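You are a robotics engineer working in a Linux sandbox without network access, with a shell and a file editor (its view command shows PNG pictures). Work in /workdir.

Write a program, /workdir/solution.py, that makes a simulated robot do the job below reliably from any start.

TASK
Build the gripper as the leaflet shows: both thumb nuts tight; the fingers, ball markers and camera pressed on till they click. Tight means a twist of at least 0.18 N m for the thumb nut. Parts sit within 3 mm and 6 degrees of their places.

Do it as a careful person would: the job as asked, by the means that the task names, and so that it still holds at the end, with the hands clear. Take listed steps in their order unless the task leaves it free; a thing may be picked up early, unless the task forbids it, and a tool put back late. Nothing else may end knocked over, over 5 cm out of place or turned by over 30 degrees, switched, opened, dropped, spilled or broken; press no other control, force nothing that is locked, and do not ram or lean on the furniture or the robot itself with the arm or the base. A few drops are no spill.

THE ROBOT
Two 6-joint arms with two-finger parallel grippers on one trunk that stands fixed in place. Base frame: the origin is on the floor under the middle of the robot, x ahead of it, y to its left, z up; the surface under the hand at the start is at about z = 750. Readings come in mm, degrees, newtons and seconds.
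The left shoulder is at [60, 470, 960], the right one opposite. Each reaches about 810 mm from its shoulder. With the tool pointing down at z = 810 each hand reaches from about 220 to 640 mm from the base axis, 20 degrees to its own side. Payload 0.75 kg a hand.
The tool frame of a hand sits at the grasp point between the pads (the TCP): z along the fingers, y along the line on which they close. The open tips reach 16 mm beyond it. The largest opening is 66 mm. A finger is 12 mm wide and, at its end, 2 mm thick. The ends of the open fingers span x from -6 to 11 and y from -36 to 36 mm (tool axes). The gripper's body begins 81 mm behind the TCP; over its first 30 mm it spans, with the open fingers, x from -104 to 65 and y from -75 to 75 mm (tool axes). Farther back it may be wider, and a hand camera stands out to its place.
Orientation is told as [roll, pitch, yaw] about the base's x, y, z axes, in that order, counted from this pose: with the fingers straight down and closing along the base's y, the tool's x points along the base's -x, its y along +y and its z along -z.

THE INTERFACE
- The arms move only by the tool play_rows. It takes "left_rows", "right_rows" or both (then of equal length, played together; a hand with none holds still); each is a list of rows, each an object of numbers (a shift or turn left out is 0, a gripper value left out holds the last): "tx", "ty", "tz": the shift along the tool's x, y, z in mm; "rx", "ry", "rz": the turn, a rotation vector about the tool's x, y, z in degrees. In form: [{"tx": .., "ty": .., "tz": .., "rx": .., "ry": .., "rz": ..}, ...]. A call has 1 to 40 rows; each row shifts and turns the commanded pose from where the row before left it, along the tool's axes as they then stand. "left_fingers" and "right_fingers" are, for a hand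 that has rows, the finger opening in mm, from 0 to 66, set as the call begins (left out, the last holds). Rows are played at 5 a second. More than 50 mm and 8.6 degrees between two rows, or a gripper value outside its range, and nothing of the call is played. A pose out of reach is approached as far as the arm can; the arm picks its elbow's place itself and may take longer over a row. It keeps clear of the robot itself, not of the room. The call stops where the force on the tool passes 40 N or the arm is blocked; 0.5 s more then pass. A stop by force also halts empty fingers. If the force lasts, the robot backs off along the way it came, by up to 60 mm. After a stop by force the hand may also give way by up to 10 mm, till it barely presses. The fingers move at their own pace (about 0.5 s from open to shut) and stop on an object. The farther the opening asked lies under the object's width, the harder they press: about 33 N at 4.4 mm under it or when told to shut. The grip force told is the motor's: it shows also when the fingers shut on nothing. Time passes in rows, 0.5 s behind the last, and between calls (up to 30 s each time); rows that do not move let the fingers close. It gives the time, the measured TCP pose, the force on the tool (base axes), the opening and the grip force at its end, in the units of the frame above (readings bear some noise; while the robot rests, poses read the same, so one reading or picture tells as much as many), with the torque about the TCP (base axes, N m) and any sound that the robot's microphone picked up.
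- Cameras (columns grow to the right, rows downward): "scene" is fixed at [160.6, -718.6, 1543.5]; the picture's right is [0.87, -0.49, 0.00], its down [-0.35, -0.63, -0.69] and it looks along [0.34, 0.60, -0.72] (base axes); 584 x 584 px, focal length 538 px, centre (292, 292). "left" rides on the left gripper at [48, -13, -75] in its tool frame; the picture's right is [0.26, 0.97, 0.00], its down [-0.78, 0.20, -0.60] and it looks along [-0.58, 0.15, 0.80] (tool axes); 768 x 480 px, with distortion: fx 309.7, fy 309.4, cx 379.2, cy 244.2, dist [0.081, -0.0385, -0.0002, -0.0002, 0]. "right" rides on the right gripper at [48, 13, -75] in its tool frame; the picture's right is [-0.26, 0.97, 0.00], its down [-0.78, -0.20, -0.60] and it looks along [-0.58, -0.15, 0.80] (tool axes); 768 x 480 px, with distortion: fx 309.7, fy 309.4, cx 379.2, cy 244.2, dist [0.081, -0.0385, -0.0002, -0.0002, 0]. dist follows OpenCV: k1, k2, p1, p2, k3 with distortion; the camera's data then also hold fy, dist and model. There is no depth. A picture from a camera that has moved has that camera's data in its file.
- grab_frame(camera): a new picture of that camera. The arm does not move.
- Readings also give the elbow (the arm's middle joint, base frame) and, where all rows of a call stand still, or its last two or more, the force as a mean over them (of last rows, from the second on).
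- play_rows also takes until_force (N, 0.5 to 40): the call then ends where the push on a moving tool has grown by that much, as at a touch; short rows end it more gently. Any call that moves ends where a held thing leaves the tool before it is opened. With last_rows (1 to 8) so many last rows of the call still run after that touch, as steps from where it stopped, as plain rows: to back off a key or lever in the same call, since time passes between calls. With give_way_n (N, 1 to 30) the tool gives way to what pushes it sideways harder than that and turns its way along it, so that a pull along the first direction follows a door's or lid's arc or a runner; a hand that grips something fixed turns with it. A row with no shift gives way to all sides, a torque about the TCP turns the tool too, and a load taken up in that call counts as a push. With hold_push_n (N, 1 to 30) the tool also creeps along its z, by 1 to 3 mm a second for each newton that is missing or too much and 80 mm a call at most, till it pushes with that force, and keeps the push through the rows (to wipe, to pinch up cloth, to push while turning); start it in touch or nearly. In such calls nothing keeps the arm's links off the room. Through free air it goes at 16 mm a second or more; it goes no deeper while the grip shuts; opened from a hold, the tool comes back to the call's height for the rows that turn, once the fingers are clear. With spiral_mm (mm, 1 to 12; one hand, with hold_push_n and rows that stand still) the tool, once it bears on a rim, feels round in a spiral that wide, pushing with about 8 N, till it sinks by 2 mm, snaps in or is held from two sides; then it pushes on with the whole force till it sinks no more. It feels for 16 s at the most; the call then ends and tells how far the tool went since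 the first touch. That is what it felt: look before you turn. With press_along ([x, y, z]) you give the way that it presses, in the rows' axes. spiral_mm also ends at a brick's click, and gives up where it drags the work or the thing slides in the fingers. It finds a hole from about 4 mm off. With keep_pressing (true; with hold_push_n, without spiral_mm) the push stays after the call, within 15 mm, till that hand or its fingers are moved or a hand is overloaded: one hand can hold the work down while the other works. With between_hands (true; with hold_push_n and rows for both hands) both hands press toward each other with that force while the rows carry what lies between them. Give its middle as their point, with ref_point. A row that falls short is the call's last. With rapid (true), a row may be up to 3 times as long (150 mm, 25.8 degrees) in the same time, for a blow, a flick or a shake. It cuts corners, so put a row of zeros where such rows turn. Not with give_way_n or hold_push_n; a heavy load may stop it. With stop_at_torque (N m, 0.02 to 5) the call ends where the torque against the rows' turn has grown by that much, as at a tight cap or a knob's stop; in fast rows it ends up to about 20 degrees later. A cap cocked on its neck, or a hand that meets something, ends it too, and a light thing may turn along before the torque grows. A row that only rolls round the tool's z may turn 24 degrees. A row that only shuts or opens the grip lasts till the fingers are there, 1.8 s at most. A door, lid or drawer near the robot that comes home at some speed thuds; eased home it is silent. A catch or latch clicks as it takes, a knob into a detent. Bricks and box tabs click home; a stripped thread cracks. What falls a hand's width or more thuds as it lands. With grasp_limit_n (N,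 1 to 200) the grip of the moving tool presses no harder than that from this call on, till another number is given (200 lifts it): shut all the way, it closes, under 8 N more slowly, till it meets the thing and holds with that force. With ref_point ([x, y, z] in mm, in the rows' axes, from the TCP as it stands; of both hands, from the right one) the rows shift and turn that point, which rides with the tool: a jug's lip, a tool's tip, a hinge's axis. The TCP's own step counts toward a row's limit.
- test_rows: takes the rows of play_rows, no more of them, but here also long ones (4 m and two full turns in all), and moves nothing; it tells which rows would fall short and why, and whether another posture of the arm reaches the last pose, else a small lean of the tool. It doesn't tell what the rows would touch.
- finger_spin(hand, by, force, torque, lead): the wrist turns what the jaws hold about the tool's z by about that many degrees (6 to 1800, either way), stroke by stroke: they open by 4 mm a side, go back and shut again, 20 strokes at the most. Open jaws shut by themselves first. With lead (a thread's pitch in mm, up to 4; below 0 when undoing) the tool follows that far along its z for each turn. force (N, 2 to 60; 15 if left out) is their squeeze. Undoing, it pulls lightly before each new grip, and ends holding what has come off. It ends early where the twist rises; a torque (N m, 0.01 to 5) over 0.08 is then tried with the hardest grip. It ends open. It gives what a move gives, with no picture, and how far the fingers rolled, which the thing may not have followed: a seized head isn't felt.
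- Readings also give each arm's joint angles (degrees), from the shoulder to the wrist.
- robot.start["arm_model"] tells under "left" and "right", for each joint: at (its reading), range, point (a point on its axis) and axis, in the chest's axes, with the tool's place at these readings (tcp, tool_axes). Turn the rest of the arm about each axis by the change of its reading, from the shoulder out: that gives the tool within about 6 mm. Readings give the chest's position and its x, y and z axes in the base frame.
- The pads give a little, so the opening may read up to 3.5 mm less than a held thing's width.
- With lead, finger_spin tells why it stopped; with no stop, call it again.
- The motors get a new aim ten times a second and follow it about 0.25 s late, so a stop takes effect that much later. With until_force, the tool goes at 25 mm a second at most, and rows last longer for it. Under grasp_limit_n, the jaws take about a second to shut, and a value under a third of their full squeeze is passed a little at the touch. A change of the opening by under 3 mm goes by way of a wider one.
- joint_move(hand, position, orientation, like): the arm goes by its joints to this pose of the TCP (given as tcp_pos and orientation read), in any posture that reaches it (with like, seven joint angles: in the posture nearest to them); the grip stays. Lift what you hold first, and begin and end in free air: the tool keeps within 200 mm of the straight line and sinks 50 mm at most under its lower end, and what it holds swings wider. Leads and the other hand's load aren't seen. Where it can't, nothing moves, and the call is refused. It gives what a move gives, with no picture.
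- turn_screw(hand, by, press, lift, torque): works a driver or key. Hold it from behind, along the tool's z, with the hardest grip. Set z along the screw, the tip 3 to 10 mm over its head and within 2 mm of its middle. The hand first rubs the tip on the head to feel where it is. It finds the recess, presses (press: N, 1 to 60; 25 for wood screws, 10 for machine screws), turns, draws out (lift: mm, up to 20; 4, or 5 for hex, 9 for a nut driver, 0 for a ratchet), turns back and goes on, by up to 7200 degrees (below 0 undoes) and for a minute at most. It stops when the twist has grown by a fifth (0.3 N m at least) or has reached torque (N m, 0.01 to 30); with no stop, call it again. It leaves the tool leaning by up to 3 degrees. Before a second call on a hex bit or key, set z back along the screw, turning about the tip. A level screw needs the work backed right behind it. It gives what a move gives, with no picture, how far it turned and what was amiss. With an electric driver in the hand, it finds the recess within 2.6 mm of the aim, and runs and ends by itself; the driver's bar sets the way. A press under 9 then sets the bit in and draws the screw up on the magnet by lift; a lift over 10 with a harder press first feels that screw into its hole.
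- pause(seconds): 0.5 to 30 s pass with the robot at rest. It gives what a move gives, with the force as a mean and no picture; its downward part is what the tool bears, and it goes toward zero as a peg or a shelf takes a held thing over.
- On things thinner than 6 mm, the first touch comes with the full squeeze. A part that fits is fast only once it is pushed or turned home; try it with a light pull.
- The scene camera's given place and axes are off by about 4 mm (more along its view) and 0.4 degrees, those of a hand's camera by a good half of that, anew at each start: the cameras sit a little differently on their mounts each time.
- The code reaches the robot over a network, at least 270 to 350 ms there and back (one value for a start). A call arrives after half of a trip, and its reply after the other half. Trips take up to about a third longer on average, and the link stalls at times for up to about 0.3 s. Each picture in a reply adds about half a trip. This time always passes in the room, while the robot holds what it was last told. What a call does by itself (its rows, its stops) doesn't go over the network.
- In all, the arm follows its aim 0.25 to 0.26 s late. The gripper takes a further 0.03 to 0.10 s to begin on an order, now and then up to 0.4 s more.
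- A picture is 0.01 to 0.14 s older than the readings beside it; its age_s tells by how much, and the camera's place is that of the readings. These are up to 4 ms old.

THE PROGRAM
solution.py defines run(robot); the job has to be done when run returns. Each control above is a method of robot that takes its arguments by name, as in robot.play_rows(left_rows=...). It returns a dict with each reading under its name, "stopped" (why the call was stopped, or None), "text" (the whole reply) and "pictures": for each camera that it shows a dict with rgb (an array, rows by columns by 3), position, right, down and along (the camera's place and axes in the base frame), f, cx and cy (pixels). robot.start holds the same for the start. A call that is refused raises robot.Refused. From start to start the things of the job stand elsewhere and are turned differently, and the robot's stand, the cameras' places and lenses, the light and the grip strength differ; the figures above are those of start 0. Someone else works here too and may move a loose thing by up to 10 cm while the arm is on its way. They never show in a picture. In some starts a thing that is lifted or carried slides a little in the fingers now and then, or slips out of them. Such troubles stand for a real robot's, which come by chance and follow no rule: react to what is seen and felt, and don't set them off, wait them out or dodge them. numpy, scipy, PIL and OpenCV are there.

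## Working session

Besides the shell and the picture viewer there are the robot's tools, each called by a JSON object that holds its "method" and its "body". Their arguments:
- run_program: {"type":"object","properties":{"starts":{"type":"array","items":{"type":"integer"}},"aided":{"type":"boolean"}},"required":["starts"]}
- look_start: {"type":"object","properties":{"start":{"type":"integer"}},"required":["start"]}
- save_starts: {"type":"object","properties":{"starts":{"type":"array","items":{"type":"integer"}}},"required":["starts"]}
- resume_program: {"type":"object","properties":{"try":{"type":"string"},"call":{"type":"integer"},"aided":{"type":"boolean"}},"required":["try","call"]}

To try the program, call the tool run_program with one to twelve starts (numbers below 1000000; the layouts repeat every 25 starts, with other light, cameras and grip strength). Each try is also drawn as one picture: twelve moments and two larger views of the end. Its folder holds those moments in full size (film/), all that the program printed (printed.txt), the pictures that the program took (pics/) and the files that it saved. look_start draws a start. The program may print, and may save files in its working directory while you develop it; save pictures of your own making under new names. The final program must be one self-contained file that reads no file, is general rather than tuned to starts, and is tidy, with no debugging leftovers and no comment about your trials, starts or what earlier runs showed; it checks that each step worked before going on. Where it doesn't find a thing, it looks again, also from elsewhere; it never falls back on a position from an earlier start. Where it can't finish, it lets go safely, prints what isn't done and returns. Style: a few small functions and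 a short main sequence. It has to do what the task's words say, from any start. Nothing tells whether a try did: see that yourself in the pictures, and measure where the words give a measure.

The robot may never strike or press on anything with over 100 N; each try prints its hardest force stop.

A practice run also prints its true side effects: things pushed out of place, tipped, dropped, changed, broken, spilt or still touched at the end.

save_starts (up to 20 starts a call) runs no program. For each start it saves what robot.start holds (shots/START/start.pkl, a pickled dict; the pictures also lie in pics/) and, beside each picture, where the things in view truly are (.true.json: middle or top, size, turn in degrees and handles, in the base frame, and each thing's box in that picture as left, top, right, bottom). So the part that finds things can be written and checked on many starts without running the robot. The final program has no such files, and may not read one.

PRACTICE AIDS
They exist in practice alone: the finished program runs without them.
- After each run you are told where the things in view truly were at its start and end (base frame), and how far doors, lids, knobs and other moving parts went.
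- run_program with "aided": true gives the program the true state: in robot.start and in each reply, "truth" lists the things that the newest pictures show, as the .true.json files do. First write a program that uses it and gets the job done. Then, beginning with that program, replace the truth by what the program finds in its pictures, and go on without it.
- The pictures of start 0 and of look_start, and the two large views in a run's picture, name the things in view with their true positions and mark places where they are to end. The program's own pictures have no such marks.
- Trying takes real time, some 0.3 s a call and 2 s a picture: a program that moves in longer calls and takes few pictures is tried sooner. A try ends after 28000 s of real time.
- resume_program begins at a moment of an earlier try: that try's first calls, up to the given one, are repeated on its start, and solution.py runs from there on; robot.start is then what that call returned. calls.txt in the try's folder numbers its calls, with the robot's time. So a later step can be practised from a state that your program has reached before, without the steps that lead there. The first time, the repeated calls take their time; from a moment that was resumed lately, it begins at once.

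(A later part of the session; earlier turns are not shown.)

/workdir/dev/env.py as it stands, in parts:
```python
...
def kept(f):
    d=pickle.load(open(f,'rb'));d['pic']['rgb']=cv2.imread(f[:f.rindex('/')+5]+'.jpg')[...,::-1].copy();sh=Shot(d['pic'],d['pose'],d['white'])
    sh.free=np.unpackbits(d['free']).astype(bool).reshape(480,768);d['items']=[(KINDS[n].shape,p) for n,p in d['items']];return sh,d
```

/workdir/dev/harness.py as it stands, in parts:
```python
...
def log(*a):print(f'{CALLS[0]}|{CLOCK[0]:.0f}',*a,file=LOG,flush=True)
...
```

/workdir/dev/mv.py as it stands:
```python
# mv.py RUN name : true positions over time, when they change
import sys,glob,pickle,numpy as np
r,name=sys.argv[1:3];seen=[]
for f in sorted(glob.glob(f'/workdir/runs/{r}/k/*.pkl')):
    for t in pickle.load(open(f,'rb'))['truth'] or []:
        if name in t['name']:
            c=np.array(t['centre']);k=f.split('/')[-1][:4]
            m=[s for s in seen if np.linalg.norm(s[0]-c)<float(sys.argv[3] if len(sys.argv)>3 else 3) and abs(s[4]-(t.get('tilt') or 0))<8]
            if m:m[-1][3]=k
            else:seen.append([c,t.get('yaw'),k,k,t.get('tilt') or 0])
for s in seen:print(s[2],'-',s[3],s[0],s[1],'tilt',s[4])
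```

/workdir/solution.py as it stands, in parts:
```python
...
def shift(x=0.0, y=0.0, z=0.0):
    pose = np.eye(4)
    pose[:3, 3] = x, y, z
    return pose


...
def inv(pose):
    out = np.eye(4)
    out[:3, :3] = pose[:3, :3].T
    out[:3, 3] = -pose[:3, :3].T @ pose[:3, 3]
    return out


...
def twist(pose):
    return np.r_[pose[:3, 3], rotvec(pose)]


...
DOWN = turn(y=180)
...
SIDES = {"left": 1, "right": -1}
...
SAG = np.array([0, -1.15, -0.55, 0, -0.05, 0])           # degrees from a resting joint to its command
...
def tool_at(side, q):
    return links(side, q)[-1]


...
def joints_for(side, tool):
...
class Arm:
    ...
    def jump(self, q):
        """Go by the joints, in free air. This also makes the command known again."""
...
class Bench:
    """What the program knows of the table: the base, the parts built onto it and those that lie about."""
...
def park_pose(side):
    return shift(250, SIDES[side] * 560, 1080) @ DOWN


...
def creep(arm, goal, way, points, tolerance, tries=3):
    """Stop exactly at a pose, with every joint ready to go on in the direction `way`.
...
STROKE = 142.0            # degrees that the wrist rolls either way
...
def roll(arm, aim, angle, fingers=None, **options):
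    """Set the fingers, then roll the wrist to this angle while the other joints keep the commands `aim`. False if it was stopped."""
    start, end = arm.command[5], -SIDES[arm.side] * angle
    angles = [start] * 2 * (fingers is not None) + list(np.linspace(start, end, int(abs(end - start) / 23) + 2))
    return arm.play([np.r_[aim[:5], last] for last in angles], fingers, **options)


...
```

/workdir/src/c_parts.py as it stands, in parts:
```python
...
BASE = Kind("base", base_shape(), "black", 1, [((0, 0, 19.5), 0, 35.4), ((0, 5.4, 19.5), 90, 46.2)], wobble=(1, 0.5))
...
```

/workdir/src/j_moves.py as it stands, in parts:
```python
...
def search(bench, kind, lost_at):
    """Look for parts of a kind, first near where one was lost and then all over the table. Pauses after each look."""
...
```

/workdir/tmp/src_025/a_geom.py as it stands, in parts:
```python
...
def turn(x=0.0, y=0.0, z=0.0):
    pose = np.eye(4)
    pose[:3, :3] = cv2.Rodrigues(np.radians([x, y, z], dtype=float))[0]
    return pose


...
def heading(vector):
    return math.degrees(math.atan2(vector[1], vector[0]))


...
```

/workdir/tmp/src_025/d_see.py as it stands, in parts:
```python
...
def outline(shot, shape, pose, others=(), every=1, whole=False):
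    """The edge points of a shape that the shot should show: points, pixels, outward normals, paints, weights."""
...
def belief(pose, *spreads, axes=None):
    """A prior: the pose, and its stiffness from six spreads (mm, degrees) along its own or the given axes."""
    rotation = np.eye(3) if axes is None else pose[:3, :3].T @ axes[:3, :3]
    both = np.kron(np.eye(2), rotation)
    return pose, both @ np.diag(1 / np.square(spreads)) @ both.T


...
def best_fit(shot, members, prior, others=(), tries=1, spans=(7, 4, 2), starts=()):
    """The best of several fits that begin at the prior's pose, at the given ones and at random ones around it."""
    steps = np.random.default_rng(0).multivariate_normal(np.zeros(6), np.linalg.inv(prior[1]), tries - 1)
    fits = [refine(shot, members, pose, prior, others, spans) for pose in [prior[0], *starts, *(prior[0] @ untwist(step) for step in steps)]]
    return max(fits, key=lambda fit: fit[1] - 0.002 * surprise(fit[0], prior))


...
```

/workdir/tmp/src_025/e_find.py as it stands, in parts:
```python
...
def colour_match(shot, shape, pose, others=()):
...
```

View /workdir/tmp/a.png

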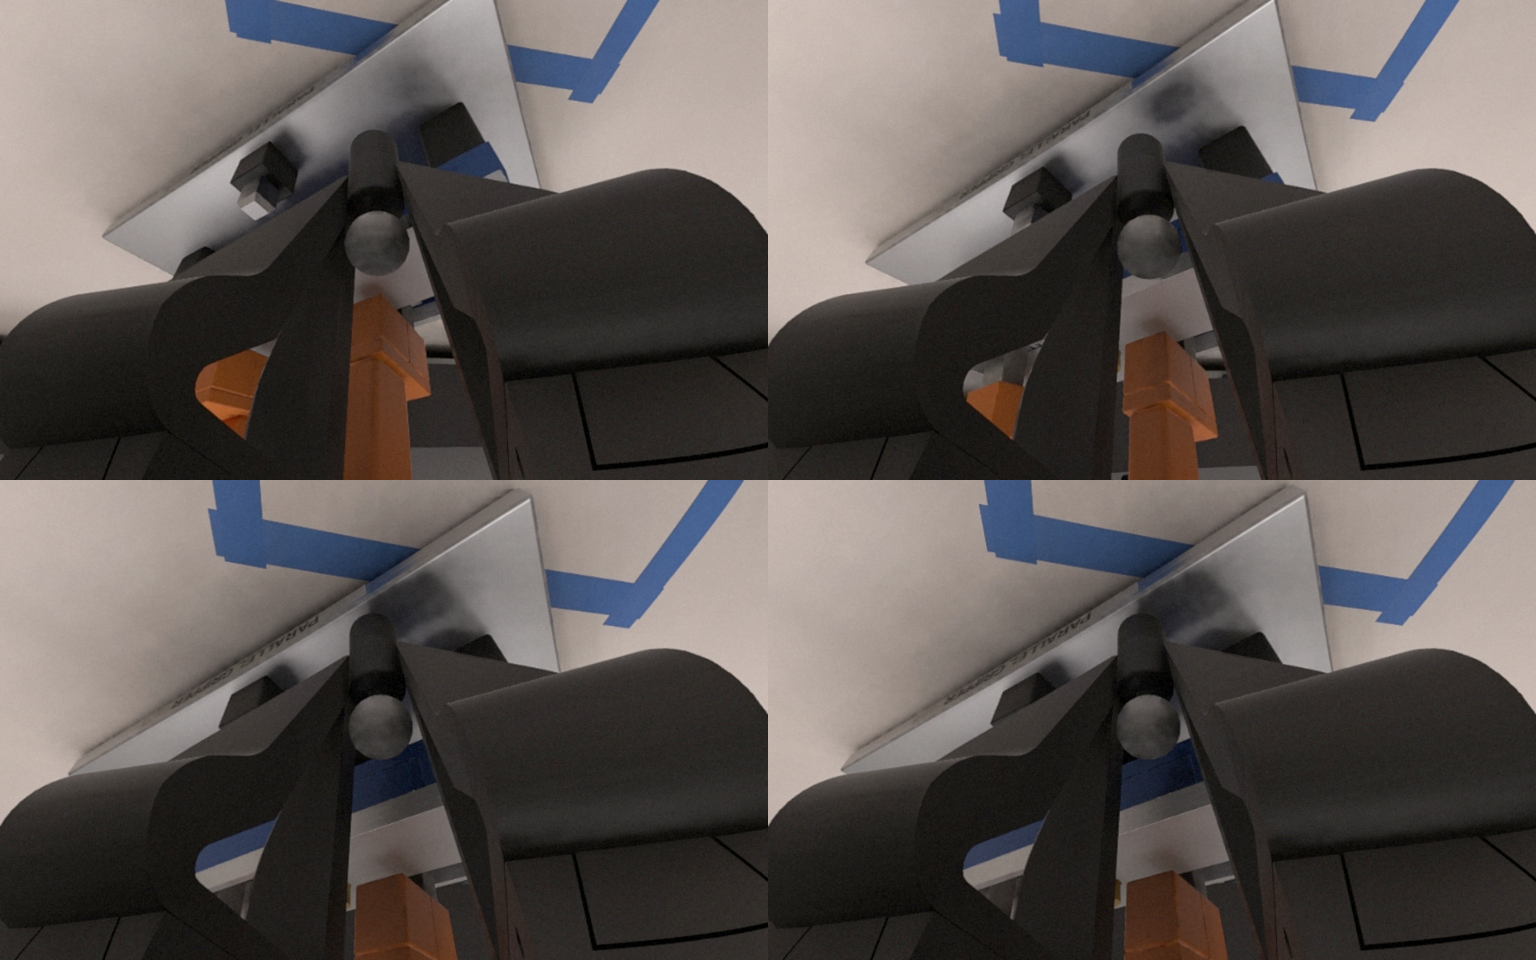

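```bash
cd /workdir; python - <<'E'
import re,glob
for f in sorted(glob.glob('runs/026_start*/log.txt')):
    out=[]
    for l in open(f):
        l=l.replace('np.float64','')
        if '=====' in l and 'nut' in l: out.append('|')
        m=re.search(r' back \[(.*)\]',l)
        if m:
            v=[float(x) for x in m.group(1).split()]
            out.append('(%.0f %.0f %.0f)'%tuple(v[:3]))
    print(f[14:17],' '.join(out))
E
sed -n 440,466p runs/026_start216/calls.txt | cut -c1-170
```

```text
201 | (0 -1 -3) (-2 -0 1) (-2 -0 3) (-2 -0 2) (-2 -0 3) (-2 -1 3) (-2 -0 3) | (1 -1 -2) (-13 -4 7) (0 2 -3) (0 2 3) (0 4 4) (0 2 1) (-0 2 2) (-0 4 5) (-0 5 5)
202 
203 | (-1 0 -3) (-1 -1 1) (-2 0 1) (-2 -1 2) (-2 -0 2) (-2 0 2) (-1 -1 2) | (-2 0 0) (-1 -1 4) (-2 0 4) (-3 1 5) (-6 3 5) (-11 -1 5) (-2 3 5)
205 | (-3 -0 -2) (-3 -0 1) (-3 1 3) (-2 -0 1) (-2 -1 2) (-2 -1 2) (-2 -1 2) | (3 0 -3) (-2 1 3) (-1 1 4) (-2 0 4) (-2 1 3) (-1 1 3) (-1 0 4) (-1 0 5)
206 | (-2 2 -1) (-2 0 2) (-1 1 3) (-2 1 3) (-2 0 2) (-3 1 2) (-3 1 2) | (1 2 0) (2 2 -6) (-1 3 2) (0 1 2) (0 3 3) (-1 2 3) (0 2 2) (-0 3 2)
207 | (4 0 -2) (0 2 4) (0 3 5) (-0 2 3) (0 2 4) (0 2 4) (0 2 3) | (2 1 -6) (-1 1 3) (-1 -0 2) (-2 1 3) (-2 1 2) (-2 1 3) (-1 1 2)
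211 | (-1 2 -1) (-2 -0 3) (-2 0 2) (-2 -1 2) (-2 1 2) (-3 1 3) (-2 1 2) | (-2 -3 -1) (-1 -1 2) (-2 1 4) (-2 0 4) (-0 -0 3) (-1 -0 4) (-2 -1 3) (-1 0 5)
212 | (-1 0 0) (-1 1 1) (-2 -1 2) (-2 -1 3) (-3 -1 3) (-2 0 4) (-1 0 3) | (-2 0 -3) (-1 2 5) (-4 1 4) (-1 1 6) (-0 -1 3) (-0 -1 4) (0 -1 1)
214 | (-1 -0 0) (0 1 1) (-1 1 2) (-0 2 3) (-2 1 2) (-1 0 2) (-1 1 4) | (-1 -1 0) (-2 -1 3) (-1 -1 2) (-3 -0 4) (-3 -1 6) (-2 -1 1) (-2 -2 2)
216 | (-1 0 -2) (-3 -0 2) (-3 0 3) (-3 -1 2) (-2 0 2) (-2 1 3) (-2 1 4) | (-1 1 0) (-1 2 1) (-2 0 3) (-3 1 3) (-3 2 6) (-8 -1 6) (-9 2 6) (-1 8 5)
222 | (-1 0 1) (-1 0 1) (-2 0 2) (-2 -2 1) (-2 -2 2) (-3 -1 3) (-1 -0 2) | (-0 3 -0) (-1 1 3) (-0 -0 5) (-1 -2 1) (-1 -2 4) (-2 -0 5) (-2 -1 5)
223 
440 1096.3 s play_rows
441 1100.8 s play_rows
442 1105.0 s play_rows
443 1109.3 s play_rows
444 1111.7 s play_rows
445 1114.2 s play_rows
446 1118.5 s play_rows
447 1122.7 s play_rows
448 1125.1 s play_rows
449 1129.4 s play_rows
450 1134.0 s play_rows
451 1136.4 s play_rows
452 1138.8 s play_rows
453 1141.2 s play_rows
454 1145.5 s play_rows
455 1150.1 s play_rows
456 1152.6 s play_rows
457 1155.0 s play_rows
458 1157.4 s play_rows
459 1161.6 s play_rows
460 1165.9 s play_rows
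461 1168.4 s play_rows
462 1170.8 s play_rows
463 1173.2 s play_rows
464 1177.3 s play_rows
465 1182.0 s play_rows
466 1184.4 s play_rows
```

```bash
cd /workdir; cat dev/env.py; cat tmp/full.py | head -120
```

```text
import os,sys,pickle,json,glob,time
os.chdir('/workdir')
for f in sorted(glob.glob('src/*.py')):exec(compile(open(f).read(),f,'exec'))
log=lambda *a:None
keep=log
np.set_printoptions(precision=2,suppress=True,linewidth=170)
NAMES={'gripper base':BASE,'stepper motor':MOTOR,'driver board':BOARD,'guide deck':DECK,'brass pinion':PINION,'toothed rack':RACK,'slotted cover':COVER,'thumb nut':NUT,'gripper finger':FINGER,'ball marker':MARKER,'wrist camera':CAMERA}
def true_pose(t):
    k=NAMES[t['name']];return shift(*t['centre'])@turn(z=t['yaw']+180*(k in(FINGER,RACK)))@shift(*-k.shape.middle+(0,1.35*(k is RACK),0))
class FakeArm(Arm):
    def __init__(s,v,err):
        s.side,s.raw,s.mount,s.gap,s.errors=v['side'],v['raw'],v['mount'],v['gap'],err;s.robot=s;s.v=v;s.white=v.get('white')
    def grab_frame(s,camera):return {'pictures':{camera:s.v['pic']}}
def load(run,tags=('survey',)):
    V,err,base=pickle.load(open(f'runs/{run}/V.pkl','rb'));out=[]
    for v in V:
        if v['tag'] in tags:out.append((take_shot(FakeArm(v,(err[:12] if v['side']=='left' else err[12:])*(v['tag']!='first'))),v))
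    return out
def show(shot,gam=.7):return (255*(shot.rgb/255)**gam).astype('uint8')[...,::-1].copy()
def draw(shot,items,n=400,crop=True,focus=None):
    im=show(shot);L=[outline(shot,s,p,[(a,b) for a,b in items if b is not p])[1] for s,p in items];px=np.concatenate(L)
    f=px if focus is None or not len(L[focus]) else L[focus]
    if not len(f):f=np.array([[100,0],[668,480.]])
    lo,hi=f.min(0),f.max(0);c=(lo+hi)/2;h=(hi-lo).max()/2+15;k=n/(2*h)
    M=np.array([[k,0,n/2-k*c[0]],[0,k,n/2-k*c[1]]])
    im=cv2.warpAffine(im,M,(n,n),flags=cv2.INTER_CUBIC)
    for u in px@M[:,:2].T+M[:,2]:cv2.circle(im,tuple(np.round(u*16).astype(int)),14,(0,255,0),-1,cv2.LINE_AA,4)
    return im
def grid(L,cols):
    L=L+[L[0]*0]*(-len(L)%cols)
    return np.vstack([np.hstack(L[i:i+cols]) for i in range(0,len(L),cols)])
def ortho(shot,P,xs,ys,res):
    X,Y=np.meshgrid(np.arange(*xs,res),np.arange(*ys,res));pts=apply(inv(shot.pose)@P,np.stack([X,Y,0*X],-1));px=shot.pixels(pts)
    return cv2.remap(show(shot),px.astype('f4'),None,cv2.INTER_LINEAR),shot.sees(px)&(pts[...,2]>20),pts[...,2]

KINDS={k.name:k for k in (*PARTS,BASE,LEAFLET)}
def kept(f):
    d=pickle.load(open(f,'rb'));d['pic']['rgb']=cv2.imread(f[:f.rindex('/')+5]+'.jpg')[...,::-1].copy();sh=Shot(d['pic'],d['pose'],d['white'])
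    sh.free=np.unpackbits(d['free']).astype(bool).reshape(480,768);d['items']=[(KINDS[n].shape,p) for n,p in d['items']];return sh,d
def run(robot): steps(begin(robot))
```

```bash
cd /workdir; cat dev/build.py; cat > tmp/drift.py <<'E'
def run(robot):
    bench = Bench(robot)
    arm = bench.arms["right"]
    bench.arms["left"].jump(joints_for("left", park_pose("left")))
    goal0 = shift(292, 27, 900) @ DOWN
    q = joints_for("right", goal0); q[5] = -SIDES["right"] * -STROKE
    goal = tool_at("right", q)
    arm.jump(q)
    np.set_printoptions(precision=2, suppress=True)
    for mode in ("creep", "plain", "torque"):
        for k in range(5):
            if mode != "creep":
                aim = arm.command
                roll(arm, aim, STROKE, 0 if mode == "torque" else None, **({"stop_at_torque": 0.3} if mode == "torque" else {}))
                roll(arm, aim, -STROKE, 44 if mode == "torque" else None)
            back = twist(inv(goal) @ arm.pose)[:3]
            creep(arm, goal, (0, 0, -1), np.zeros((1, 3)), 1, 2)
            print(mode, back, twist(inv(goal) @ arm.pose)[:3], "sag", arm.sag - SAG, arm.astray)
E
python dev/build.py tmp/drift.py && tail -30 solution.py | head -12
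```

```text
import glob,sys,re
src=''.join(open(f).read() for f in sorted(glob.glob('/workdir/src/*.py')))
if sys.argv[1]=='final':
    src=''.join(l for l in src.splitlines(True) if not l.rstrip().endswith('#LOG'))
else:src+=open('/workdir/dev/harness.py').read()+open(sys.argv[1]).read()
compile(src,'solution.py','exec');open('/workdir/solution.py','w').write(src);print(len(src.splitlines()),'lines')
2243 lines
        if base:persist(b,'base',guarded(lambda a:bring_base_near(b,a)));save(b,'base')
        for k in order:
            s=STEPS[k];log('=====',k,s.kind.name,'wall',round(time.time()-WALL))
            try:persist(b,s.kind.name,guarded(lambda _:build(b,s.kind)))
            except KeyError:log('SKIPPED',k);print('skipped',k)
            save(b,f'after{k}')
    except Exception:log(traceback.format_exc());print('failed at',k)
    finish(b);log('END rss',resource.getrusage(0).ru_maxrss//1024,'cpu',round(time.process_time()),'wall',round(time.time()-WALL))
WALL=time.time()
def begin(robot):
    robot=Spy(robot);b=Bench(robot);survey(b);report(b);save(b,'survey');return b
START=int(os.getcwd().split('start')[-1]) if 'start' in os.getcwd() else 0
```

{"method": "run_program", "body": {"starts": [216], "aided": true}}

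```text
start 216: the program ran to its end; ended at 130 s after 40 calls; force stops 0; side effects: none; picture: runs/027_start216/film.png
truly, at the start (base frame, mm): gripper base middle [504.0, -26.0, 789.0], turned 88.0 degrees; stepper motor middle [455.0, 127.0, 777.0], turned 23.0 degrees; driver board middle [421.0, 312.0, 769.0], turned -106.0 degrees; guide deck middle [623.0, 371.0, 773.0], turned 69.0 degrees; brass pinion middle [727.0, -490.0, 762.0], turned 168.0 degrees; slotted cover middle [504.0, 329.0, 769.0], turned -106.0 degrees; toothed rack middle [587.0, -209.0, 770.0], turned -109.0 degrees; toothed rack middle [543.0, -270.0, 770.0], turned 5.0 degrees; thumb nut middle [767.0, -311.0, 757.0], turned 123.0 degrees; thumb nut middle [604.0, -456.0, 761.0], turned 10.0 degrees; gripper finger middle [719.0, -332.0, 781.0], turned 18.0 degrees; gripper finger middle [432.0, -200.0, 781.0], turned 164.0 degrees; ball marker middle [469.0, -420.0, 779.0], turned 103.0 degrees; ball marker middle [742.0, -436.0, 775.0], turned -177.0 degrees; wrist camera middle [559.0, -381.0, 772.0], turned -139.0 degrees; finger tray middle [535.0, -430.0, 756.0], turned -90.0 degrees
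truly, at the end (base frame, mm): gripper base middle [504.0, -26.0, 789.0], turned 88.0 degrees; stepper motor middle [455.0, 127.0, 777.0], turned 23.0 degrees; driver board middle [421.0, 312.0, 769.0], turned -106.0 degrees; guide deck middle [623.0, 371.0, 773.0], turned 69.0 degrees; brass pinion middle [727.0, -490.0, 762.0], turned 168.0 degrees; slotted cover middle [504.0, 329.0, 769.0], turned -106.0 degrees; toothed rack middle [587.0, -209.0, 770.0], turned -109.0 degrees; toothed rack middle [543.0, -270.0, 770.0], turned 5.0 degrees; thumb nut middle [767.0, -311.0, 757.0], turned 123.0 degrees; thumb nut middle [604.0, -456.0, 761.0], turned 10.0 degrees; gripper finger middle [719.0, -332.0, 781.0], turned 18.0 degrees; gripper finger middle [432.0, -200.0, 781.0], turned 164.0 degrees; ball marker middle [469.0, -420.0, 779.0], turned 103.0 degrees; ball marker middle [742.0, -436.0, 775.0], turned -177.0 degrees; wrist camera middle [559.0, -381.0, 772.0], turned -139.0 degrees; table scale tare button middle [444.0, 520.0, 769.0], slid to -0.0 (shut 0.0, open 2.0)
truly, parts that move: table scale tare button slides from 0 (shut) to 2 (open) mm: -0 at the start, -0 to -0 on the way, -0 at the end
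creep [ 0.26  1.7  -3.2 ] [-0.98 -0.05  0.4 ] sag [ 0.22 -0.08 -0.13 -0.01  0.18  0.03] False
creep [-0.98 -0.05  0.4 ] [ 0.14 -0.49 -0.8 ] sag [ 0.19 -0.02 -0.17  0.01  0.26 -0.09] False
creep [ 0.14 -0.49 -0.8 ] [-0.71 -0.36  1.9 ] sag [ 0.17  0.02 -0.43 -0.03  0.51 -0.04] False
creep [-0.71 -0.36  1.9 ] [-0.53 -0.27 -1.  ] sag [ 0.11  0.01 -0.32  0.05  0.35 -0.05] False
creep [-0.53 -0.27 -1.  ] [ 0.22  0.45 -0.5 ] sag [ 0.14  0.04 -0.31  0.05  0.32 -0.11] False
plain [-1.3   0.12  3.  ] [-0.54  0.62  1.2 ] sag [ 0.12  0.14 -0.61  0.12  0.53 -0.28] False
plain [-2.6  0.7  4.9] [-0.49 -0.36  1.8 ] sag [ 0.13  0.08 -0.69  0.02  0.6  -0.15] False
plain [-1.74 -1.22  4.3 ] [-0.31 -0.27  1.1 ] sag [ 0.11  0.07 -0.78  0.02  0.7  -0.1 ] False
plain [-2.42  0.56  3.6 ] [-0.67  0.44  2.1 ] sag [ 0.09 -0.03 -0.93  0.05  0.72  0.06] False
plain [-2.69  1.1   4.2 ] [-0.44 -0.45 -1.3 ] sag [ 0.08  0.13 -0.61 -0.03  0.35  0.09] False
torque [-3.05  0.69  6.8 ] [-0.22 -0.67  1.4 ] sag [ 0.03  0.18 -0.83 -0.01  0.64  0.01] False
torque [-2.86  0.34  5.5 ] [0.18 0.54 0.2 ] sag [ 0.06  0.27 -1.02 -0.02  0.8   0.15] False
torque [-1.57  0.66  4.9 ] [-0.36  0.04 -0.3 ] sag [ 0.03  0.33 -1.09  0.05  0.83  0.17] False
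torque [-3.09  1.01  5.4 ] [-0.63  0.35  0.8 ] sag [ 0.03  0.31 -1.13  0.03  0.78  0.19] False
torque [-2.42  1.01  4.  ] [ 0.13 -0.04 -0.2 ] sag [ 0.07  0.49 -1.59 -0.08  1.07  0.36] False
```

```bash
cd /workdir; for r in 216 205 214 203; do grep joint_move runs/026_start$r/calls.txt | awk '{printf $1" "}'; echo; done; cat > tmp/t.py <<'E'
exec(open('/workdir/dev/env.py').read())
q=joints_for("right",shift(292,27,900)@DOWN);q[5]=-SIDES["right"]*-STROKE
print(q)
a=tool_at("right",q+SAG);b=tool_at("right",q+SAG+[-.15,.57,-1.46,-.07,.89,.33])
print(b[:3,3]-a[:3,3],twist(inv(a)@b))
E
python tmp/t.py; cat src/a_geom.py | sed -n 18,86p; for r in 205 214; do grep " creep" runs/026_start$r/log.txt | awk '{printf $3" "}' | cut -c1-900; echo; done
```

```text
1 2 882 
1 2 
1 2 
1 2 504 
[  64.98   43.79   53.02   -0.     83.19 -142.  ]
[2.45 1.24 2.18] [ 2.8  -0.03 -2.11 -0.06  0.05  0.47]


def turn(x=0.0, y=0.0, z=0.0):
    pose = np.eye(4)
    pose[:3, :3] = cv2.Rodrigues(np.radians([x, y, z], dtype=float))[0]
    return pose


def inv(pose):
    out = np.eye(4)
    out[:3, :3] = pose[:3, :3].T
    out[:3, 3] = -pose[:3, :3].T @ pose[:3, 3]
    return out


def apply(pose, points):
    return np.asarray(points, float) @ pose[:3, :3].T + pose[:3, 3]


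def rotvec(pose):
    return Rotation.from_matrix(pose[:3, :3]).as_rotvec(degrees=True)


def twist(pose):
    return np.r_[pose[:3, 3], rotvec(pose)]


def untwist(six):
    return shift(*six[:3]) @ turn(*six[3:])


def norm(vector):
    return float(np.linalg.norm(vector))


def heading(vector):
    return math.degrees(math.atan2(vector[1], vector[0]))


def acos(cosine):
    return math.degrees(math.acos(min(1.0, max(-1.0, cosine))))


def wrap(angle, period=360.0):
    return (angle + period / 2) % period - period / 2


def gap_between(a, b):
    """Distance and angle between two poses."""
    step = twist(inv(a) @ b)
    return norm(step[:3]), norm(step[3:])


def blend(a, b, part):
    return a @ untwist(twist(inv(a) @ b) * part)


def distant(points, spacing):
    """Some of the points, no two of them nearer than the spacing."""
    kept = []
    for point in points:
        if all(norm(point - other) > spacing for other in kept):
            kept.append(point)
    return kept


DOWN = turn(y=180)
TABLE = 750.0

0.68 0.7 5.26 0.83 5.59 1.26 2.63 0.47 1.39 3.74 2.31 1.94 2.35 0.51 3.58 1.54 4.19 2.12 3.56 0.9 0.92 0.98 0.77 3.69 3.94 1.08 3.65 1.05 5.38 0.76 3.45 2.39 0.62 1.31 1.46 1.53 1.41 1.35 0.64 2.67 1.15 0.7 2.52 1.46 1.66 0.54 9.26 0.74 3.88 1.14 2.86 1.47 0.7 1.08 2.23 0.43 2.73 0.56 0.98 0.94 1.29 1.42 0.32 1.1 0.37 2.2 1.73 0.61 1.45 0.98 0.56 0.64 0.98 3.29 1.13 4.28 1.88 1.93 0.72 0.69 2.72 0.51 1.11 1.16 1.29 1.23 0.64 0.65 0.66 1.15 1.51 0.43 0.72 0.87 0.47 13.05 3.75 7.7 6.95 5.95 7.42 0.65 2.92 3.19 1.29 7.19 1.24 0.79 7.78 1.46 6.43 1.09 1.02 1.02 4.82 1.67 0.49 5.03 2.21 1.18 1.12 8.23 1.63 1.37 6.47 0.64 

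4.18 1.56 1.4 0.63 2.45 0.94 5.06 1.17 1.57 0.8 2.28 0.97 0.52 3.75 2.21 1.63 0.95 2.73 3.78 2.07 1.28 2.6 1.1 0.64 1.44 1.54 2.36 1.6 1.64 0.37 4.46 1.43 9.07 3.81 5.59 4.55 0.32 2.38 1.8 0.23 3.93 2.48 2.04 2.52 1.54 1.72 2.8 1.43 3.15 0.51 1.07 1.12 0.97 2.14 1.46 1.04 0.52 1.18 0.77 0.2 1.0 1.26 1.25 2.18 0.85 0.16 1.58 0.33 1.44 1.03 1.14 1.21 0.99 0.52 1.34 1.08 5.02 0.65 3.42 1.59 1.37 1.8 0.69 5.62 0.91 2.8 0.39 1.65 0.88 1.72 1.03 0.75 7.69 0.72 7.58 0.79 9.62 2.84 2.81 7.06 1.38 1.76 1.57 1.36 2.22 0.79 7.64 1.57 3.73 1.46 0.34 
```

```bash
cd /workdir; cat > tmp/t.py <<'E'
exec(open('/workdir/dev/env.py').read())
L=[]
for f in sorted(glob.glob('runs/026_start*/k/*_settle.pkl')):
    call=int(f.split('/')[-1][:4])
    if call<60: continue
    sh,d=kept(f);base=d['items'][0][1];mem=[(s,inv(base)@p) for s,p in d['items']]
    res=[]
    for fl in (0,180):
        b=base@turn(z=fl)
        pose,match,_=best_fit(sh,mem,belief(b,3,3,3,1,1,2),tries=4,spans=(8,4,2))
        # the base alone, hidden by the rest
        pts,px,nrm,*_=outline(sh,BASE.shape,pose,[(s,pose@p) for s,p in mem[1:]])
        res.append((round(match,2),round(colour_match(sh,BASE.shape,pose,[(s,pose@p) for s,p in mem[1:]]),2),round(heading(pose[:3,0]))))
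    if max(r[0] for r in res)>.45:print(f[9:17],call,len(mem),res)
E
python tmp/t.py; cat src/d_see.py | sed -n 45,148p
```

```text
start201 101 1 [(0.78, 0.95, -133), (0.5, 0.76, 47)]
start201 117 1 [(0.81, 0.91, -88), (0.55, 0.72, 92)]
start202 118 1 [(0.75, 0.96, 90), (0.49, 0.71, -90)]
start203 116 1 [(0.83, 0.91, 89), (0.57, 0.72, -91)]
start205 124 1 [(0.74, 0.91, -92), (0.49, 0.71, 89)]
start206 96 1 [(0.86, 0.86, -85), (0.53, 0.72, 95)]
start207 99 1 [(0.81, 0.85, -88), (0.53, 0.71, 92)]
start207 610 14 [(0.42, 0.83, 93), (0.56, 1.0, -87)]
start207 610 14 [(0.57, 1.0, -87), (0.42, 0.83, 93)]
start207 641 14 [(0.45, 0.88, 93), (0.64, 1.0, -87)]
start207 641 14 [(0.64, 1.0, -87), (0.44, 0.88, 93)]
start207 674 14 [(0.46, 0.8, 93), (0.6, 1.0, -87)]
start207 674 14 [(0.6, 1.0, -87), (0.46, 0.8, 93)]
start207 713 14 [(0.56, 1.0, -87), (0.48, 0.83, 93)]
start211 111 1 [(0.79, 0.92, -92), (0.52, 0.73, 88)]
start212 116 1 [(0.8, 0.83, -87), (0.51, 0.7, 93)]
start214 112 1 [(0.74, 0.86, 89), (0.5, 0.66, -91)]
start216 110 1 [(0.82, 0.91, 88), (0.55, 0.72, -92)]
start216 490 9 [(0.55, 0.69, -49), (0.68, 0.9, 131)]
start216 730 12 [(0.66, 0.89, -50), (0.52, 0.94, 131)]
start216 802 12 [(0.5, 0.96, 130), (0.66, 0.66, -50)]
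start216 804 12 [(0.6, 0.71, -50), (0.49, 0.97, 130)]
start216 831 12 [(0.47, 0.96, 131), (0.65, 0.66, -50)]
start216 833 12 [(0.66, 0.68, -50), (0.54, 0.96, 130)]
start216 860 12 [(0.46, 0.96, 130), (0.65, 0.66, -50)]
start216 862 12 [(0.64, 0.72, -50), (0.51, 0.96, 130)]
start222 116 1 [(0.79, 0.91, -88), (0.52, 0.73, 92)]
start223 112 1 [(0.8, 0.89, -88), (0.54, 0.76, 92)]
start223 125 1 [(0.82, 0.87, -90), (0.53, 0.69, 90)]
    """The edge points of a shape that the shot should show: points, pixels, outward normals, paints, weights."""
    local = inv(shot.pose) @ pose
    eye = inv(local)[:3, 3]
    edges = shape.edges[::every]
    point, tangent, face_a, face_b = edges[:, :3], edges[:, 3:6], edges[:, 6:9], edges[:, 9:12]
    radius, paint, weight, kind = edges[:, 12:].T
    ray = point - eye
    ray /= np.linalg.norm(ray, axis=1, keepdims=True)
    across = np.cross(tangent, ray)
    length = np.linalg.norm(across, axis=1)
    across /= length[:, None] + 1e-9
    facing_a, facing_b = -(face_a * ray).sum(1), -(face_b * ray).sum(1)
    outward = np.where((kind == RIM)[:, None], face_b, face_a + face_b)
    across[(across * outward).sum(1) < 0] *= -1
    crease = (np.minimum(facing_a, facing_b) > 0.06) & (kind == CORNER)
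    point = point + radius[:, None] * np.where(crease[:, None], outward / np.sqrt(2), across)
    shown = np.where(kind == RIM, facing_a > 0.1, (np.maximum(facing_a, facing_b) > 0) | (kind == ROUND)) & (length > 0.15)
    seen = apply(local, point)
    pixels = shot.pixels(seen)
    keep = np.flatnonzero(shown & (seen[:, 2] > 15) & (whole | shot.sees(pixels)))
    if len(keep):
        keep = keep[~shape.hides(point[keep], eye)]
    for other, other_pose in others:
        if len(keep):
            to_other = inv(other_pose) @ pose
            keep = keep[~other.hides(apply(to_other, point[keep]), apply(to_other, eye))]
    normal = (across[keep] @ local[:3, :3].T)[:, :2]
    normal /= np.linalg.norm(normal, axis=1, keepdims=True) + 1e-9
    weight = weight * length * np.where(crease, 0.35, 1.0)
    paint = np.where(crease | (kind == RIM) & (facing_b > 0), 0, paint).astype(int)
    return point[keep], pixels[keep], normal, paint[keep], weight[keep]


def edge_peaks(shot, pixels, normal, paint, span):
    """Along each normal: the offsets of the picture's edges, and how well each suits the paint (0 to 1)."""
    steps = np.arange(-span - 3, span + 4, dtype=np.float32)
    profile = 0
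    for aside in (-1.0, 0.0, 1.0):
        grid = (pixels + aside * normal[:, ::-1] * (1, -1))[:, None] + steps[:, None] * normal[:, None]
        profile = profile + cv2.remap(shot.smooth, grid.astype(np.float32), None, cv2.INTER_CUBIC, borderMode=cv2.BORDER_REPLICATE) / 3
    slope = np.sqrt(((profile[:, 2:] - profile[:, :-2]) ** 2).mean(2)) / 2
    before, here, after = slope[:, 1:-3], slope[:, 2:-2], slope[:, 3:-1]
    offset = steps[3:-3] + 0.5 * (after - before) / np.maximum(2 * here - before - after, 1e-6)
    rise = np.maximum(here - 0.8 * np.minimum(slope[:, :-4], slope[:, 4:]), 0)
    fit = ((here >= before) & (here > after)) * rise ** 2 / (rise ** 2 + (1.2 * shot.grain + 0.012 * profile[:, 3:-3].mean(2)) ** 2)
    mix = PAINT_MIX[paint]
    tone = np.einsum("nsk,nk->ns", np.log(profile.clip(0) + 12), mix)
    suits = ((tone[:, 1:-5] - tone[:, 5:-1]) / 0.3).clip(0.03, 1)
    return offset.clip(-span - 1, span + 1), fit * np.where(mix.any(1)[:, None], suits, 1) * (1 + here / 60) / 1.3


def pixel_rates(shot, pose, points, normal):
    """How far edge points move along their normals for each mm and degree that the pose moves (own axes)."""
    local = inv(shot.pose) @ pose
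    seen = apply(local, points)
    pull = normal * shot.focal / seen[:, 2:]
    pull = np.c_[pull, -(pull * seen[:, :2]).sum(1) / seen[:, 2]] @ local[:3, :3]
    return np.c_[pull, np.radians(np.cross(points, pull))]


def belief(pose, *spreads, axes=None):
    """A prior: the pose, and its stiffness from six spreads (mm, degrees) along its own or the given axes."""
    rotation = np.eye(3) if axes is None else pose[:3, :3].T @ axes[:3, :3]
    both = np.kron(np.eye(2), rotation)
    return pose, both @ np.diag(1 / np.square(spreads)) @ both.T


def refine(shot, members, pose, prior, others=(), spans=(7, 4, 2)):
    """Fit a rigid group of (shape, pose in the group) to the shot's edges. Gives pose, match (0 to 1) and stiffness."""
    match, stiffness = 0.0, prior[1]
    for span in spans:
        parts = []
        for shape, place in members:
            hiding = [(s, pose @ p) for s, p in members if p is not place] + list(others)
            points, *rest = outline(shot, shape, pose @ place, hiding)
            parts.append((apply(place, points), *rest))
        points, pixels, normal, paint, weight = map(np.concatenate, zip(*parts))
        if len(points) < 8:
            return pose, 0.0, prior[1]
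        offset, fit = edge_peaks(shot, pixels, normal, paint, span)
        rates = pixel_rates(shot, pose, points, normal)
        off_prior, step = twist(inv(prior[0]) @ pose), np.zeros(6)
        for width in np.geomspace(0.6 * span, max(0.8, 0.25 * span), 5):
            near = fit * np.exp(-0.5 * ((offset - (rates @ step)[:, None]) / width) ** 2)
            total = near.sum(1)
            trust = weight * total / (total + 0.15) / (1.5 + 0.5 * width ** 2)
            stiffness = rates.T @ (rates * trust[:, None]) + prior[1]
            step = np.linalg.solve(stiffness, rates.T @ (trust * (near * offset).sum(1) / (total + 1e-9)) - prior[1] @ off_prior)
        pose = pose @ untwist(step)
        hit = (fit * np.exp(-0.5 * (offset - (rates @ step)[:, None]) ** 2)).max(1).clip(0, 1)
        match = float(hit @ weight / (weight.sum() + 3))
    return pose, match, stiffness


def best_fit(shot, members, prior, others=(), tries=1, spans=(7, 4, 2), starts=()):
    """The best of several fits that begin at the prior's pose, at the given ones and at random ones around it."""
    steps = np.random.default_rng(0).multivariate_normal(np.zeros(6), np.linalg.inv(prior[1]), tries - 1)
    fits = [refine(shot, members, pose, prior, others, spans) for pose in [prior[0], *starts, *(prior[0] @ untwist(step) for step in steps)]]
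    return max(fits, key=lambda fit: fit[1] - 0.002 * surprise(fit[0], prior))


def surprise(pose, prior):
    off = twist(inv(prior[0]) @ pose)
    return off @ prior[1] @ off
```

```bash
cd /workdir; sed -n 645,790p runs/026_start207/log.txt | grep -v "sweep\|SAVED\|creep\|load " | sed 's/np.float64//g; s/  */ /g; s/\[ /[/g; s/ \]/]/g' | cut -c1-130 | head -70;  python dev/mv.py 026_start207 base 3 | tail
```

```text
581|1458 ===== 13 camera wall 2189
581|1458 plans [((9.1), 13, 'right', -20, 34, 54, [688.0, -261.0, 769.0], np.True_), ((9.8), None, 'right', 40, 34, 54, [688.0, -2
584|1474 refit camera [(0.73)] [4.49 -2.96 -1.55 0.07 -0.25 -0.1] True off 12
588|1481 refit camera [(0.68)] [-0.29 0.61 -0.07 0.13 -0.31 0.08] True off 11
590|1486 at grasp [0.06 -0.58 0.67 0.15 0.16 -0.04] gap 33.9 34
594|1497 base right 0.38 [3.5 -1.62 -2.25 0.07 -0.34 -1.14] 18.5
594|1497 base right 0.5 [4.97 -1.22 -2.41 0.2 -0.83 -1.38] 29.8
594|1497 line 3.24 [-2.34 -3.25 -11.5 -1.44 0.62 -1.62]
597|1503 base right 0.46 [0.08 0.04 -1.6 0.16 -0.5 -0.07] 11.9
597|1503 base right 0.48 [0.19 -0.33 -1.71 -0.51 0.39 0.54] 14.0
597|1503 base right 0.48 [0.19 -0.32 -1.71 -0.51 0.4 0.54] 13.6
597|1503 TROUBLE camera the base is not where it was
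603|1523 put [1.04 -0.64 1.72 0.12 -0.07 0.2]
608|1539 base? 0.36 [261.06 -31.36 764.46 -27.84 -6.68 94.92]
610|1543 settle left 0.42 [17.25 -8.39 1.47 -0.36 -0.82 -0.99]
610|1543 settle left 0.56 [-16.52 9.03 -0.13 0.64 -0.29 -0.94]
610|1543 plans [((7.8), 13, 'right', -20, 34, 54, [686.0, -255.0, 767.0], np.True_)]
613|1561 refit camera [(0.73)] [0.33 -0.44 1.06 -0.04 -0.09 0.66] True off 13
617|1568 refit camera [(0.67)] [-0.31 0.02 0.17 -0.11 0.02 -0.02] True off 13
619|1573 at grasp [-0.14 0.18 -0.42 -0.01 -0.08 -0.32] gap 33.9 34
623|1584 base right 0.51 [2.72 0.02 -1.27 0.26 -0.21 -0.91] 10.1
623|1584 base right 0.51 [2.75 0.04 -1.33 0.21 -0.16 -0.89] 8.6
623|1584 line 4.66 [-1.13 -4.38 -9.89 -0.78 0.66 -1.32]
626|1590 base right 0.47 [0.39 0.04 -1.03 0. -0.34 -0.52] 5.8
626|1590 base right 0.48 [0.73 -0.13 -1.17 -0.33 0.43 0.14] 8.9
626|1590 base right 0.48 [0.74 -0.13 -1.18 -0.32 0.43 0.14] 8.6
626|1590 TROUBLE camera the base is not where it was
632|1609 put [-0.64 -0.48 0.89 -0.13 0.16 0.2]
637|1625 base? 0.4 [416.21 -210.37 816.9 -0.7 -0.13 90.83]
639|1635 settle left 0.08 [-11.08 -15.58 -0.21 -0.46 -0.24 -0.08]
639|1635 settle left 0.11 [32.98 12.69 -0.05 0.18 0.04 0.3]
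639|1635 base? 0.33 [260.36 -27.16 773.18 -25.48 7.96 95.51]
641|1647 settle left 0.3 [19.26 -13.57 2.16 0.81 -0.39 -4.53]
641|1647 settle left 0.39 [-21.22 17.54 0.18 0.08 -1.17 -2.63]
644|1664 base? 0.48 [202.99 -45.77 777.73 -4.41 11.4 92.43]
646|1668 settle right 0.12 [-2.59 -3.19 -0.7 0.17 0.05 -2.81]
646|1668 settle right 0.09 [14.15 2.75 -0.3 -0.01 0.17 -2.77]
646|1668 base? 0.37 [256.42 -46.81 795.42 -4.78 7.27 93.3]
648|1676 settle right 0.15 [-0.45 -1.87 1.28 0.46 -0.23 -1.39]
648|1676 settle right 0.17 [0.43 1.69 1.9 -0.49 0.16 -1.25]
651|1692 base? 0.34 [270.52 71.06 793.76 23. 10.2 -2.98]
653|1696 settle left 0.1 [14.66 -20.56 0.36 -0.16 -0.09 4.39]
653|1696 settle left 0.14 [10.05 18.08 -0.33 -0.02 -0.07 3.75]
653|1696 base? 0.34 [323.32 5.73 800.33 -8.39 -2.87 100.46]
655|1705 settle left 0.14 [27.49 19.43 -0.21 -0.4 -0.28 -6.61]
655|1705 settle left 0.12 [23.21 -6.11 0.29 -0.31 -0.36 -5.44]
658|1723 base? 0.24 [149.97 183.86 798.83 14.22 6.61 89.21]
658|1723 base? 0.18 [251.42 -29.38 809.56 -2.69 -0.63 59.33]
661|1740 base? 0.38 [412.77 -224.97 816.44 -1.98 -1.8 91.46]
663|1746 settle left 0.1 [-17.79 -24.28 0.08 -0.07 0.01 -0.01]
663|1746 settle left 0.08 [-1.08 24.85 -0.36 0.16 0.21 -0.88]
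663|1746 base? 0.37 [159.6 -349.79 804.47 5.33 13.08 91.2]
667|1767 base? 0.27 [415.69 -264.11 811.11 1.43 6. 88.63]
667|1767 base? 0.26 [343.64 -21.35 835.49 -4.6 -17.97 92.63]
670|1778 base? 0.52 [204.87 -11.68 763.41 -17.97 4.83 91.84]
672|1783 settle left 0.11 [3.49 16.86 -0.51 -0.1 -0.15 1.72]
672|1783 settle left 0.08 [-15.71 -0.14 0.83 0.25 0. 0.89]
672|1783 base? 0.4 [258.87 -25.51 795.7 -6.18 -9.85 93.]
674|1790 settle left 0.45 [-4.9 -21.21 1.42 -0.32 -0.55 -0.51]
674|1790 settle left 0.6 [5.75 21.86 -0.81 0.38 0.01 -0.52]
674|1790 plans [((7.8), 13, 'right', -20, 34, 54, [687.0, -255.0, 769.0], np.True_)]
677|1808 refit camera [(0.74)] [0.02 -0.65 0.71 -0.04 0.12 0.33] True off 13
681|1816 refit camera [(0.69)] [-0.17 0.01 -0.51 -0.07 -0.09 0.05] True off 13
683|1821 at grasp [-0.75 0.68 0.55 0.29 -0.17 0.09] gap 33.6 34
687|1831 base right 0.5 [1.54 -0.43 -0.9 0.27 -0.16 -0.72] 6.1
687|1831 base right 0.5 [1.56 -0.41 -0.92 0.27 -0.15 -0.72] 5.6
687|1831 line 4.25 [-2.62 -4.99 -9.39 -0.81 0.41 -1.11]
690|1837 base right 0.45 [-0.2 0.31 -0.48 0.23 -0.36 -0.36] 4.5
690|1837 base right 0.48 [-0.11 -0.09 -0.67 -0.52 0.46 0.29] 10.1
690|1837 line 1.98 [1.91 -1.22 1.45 0.58 -0.51 -0.03]
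0010 - 0091 [508. 177. 789.] 178.0 tilt 0
0099 - 0733 [295. -32. 789.] -88.0 tilt 0
```

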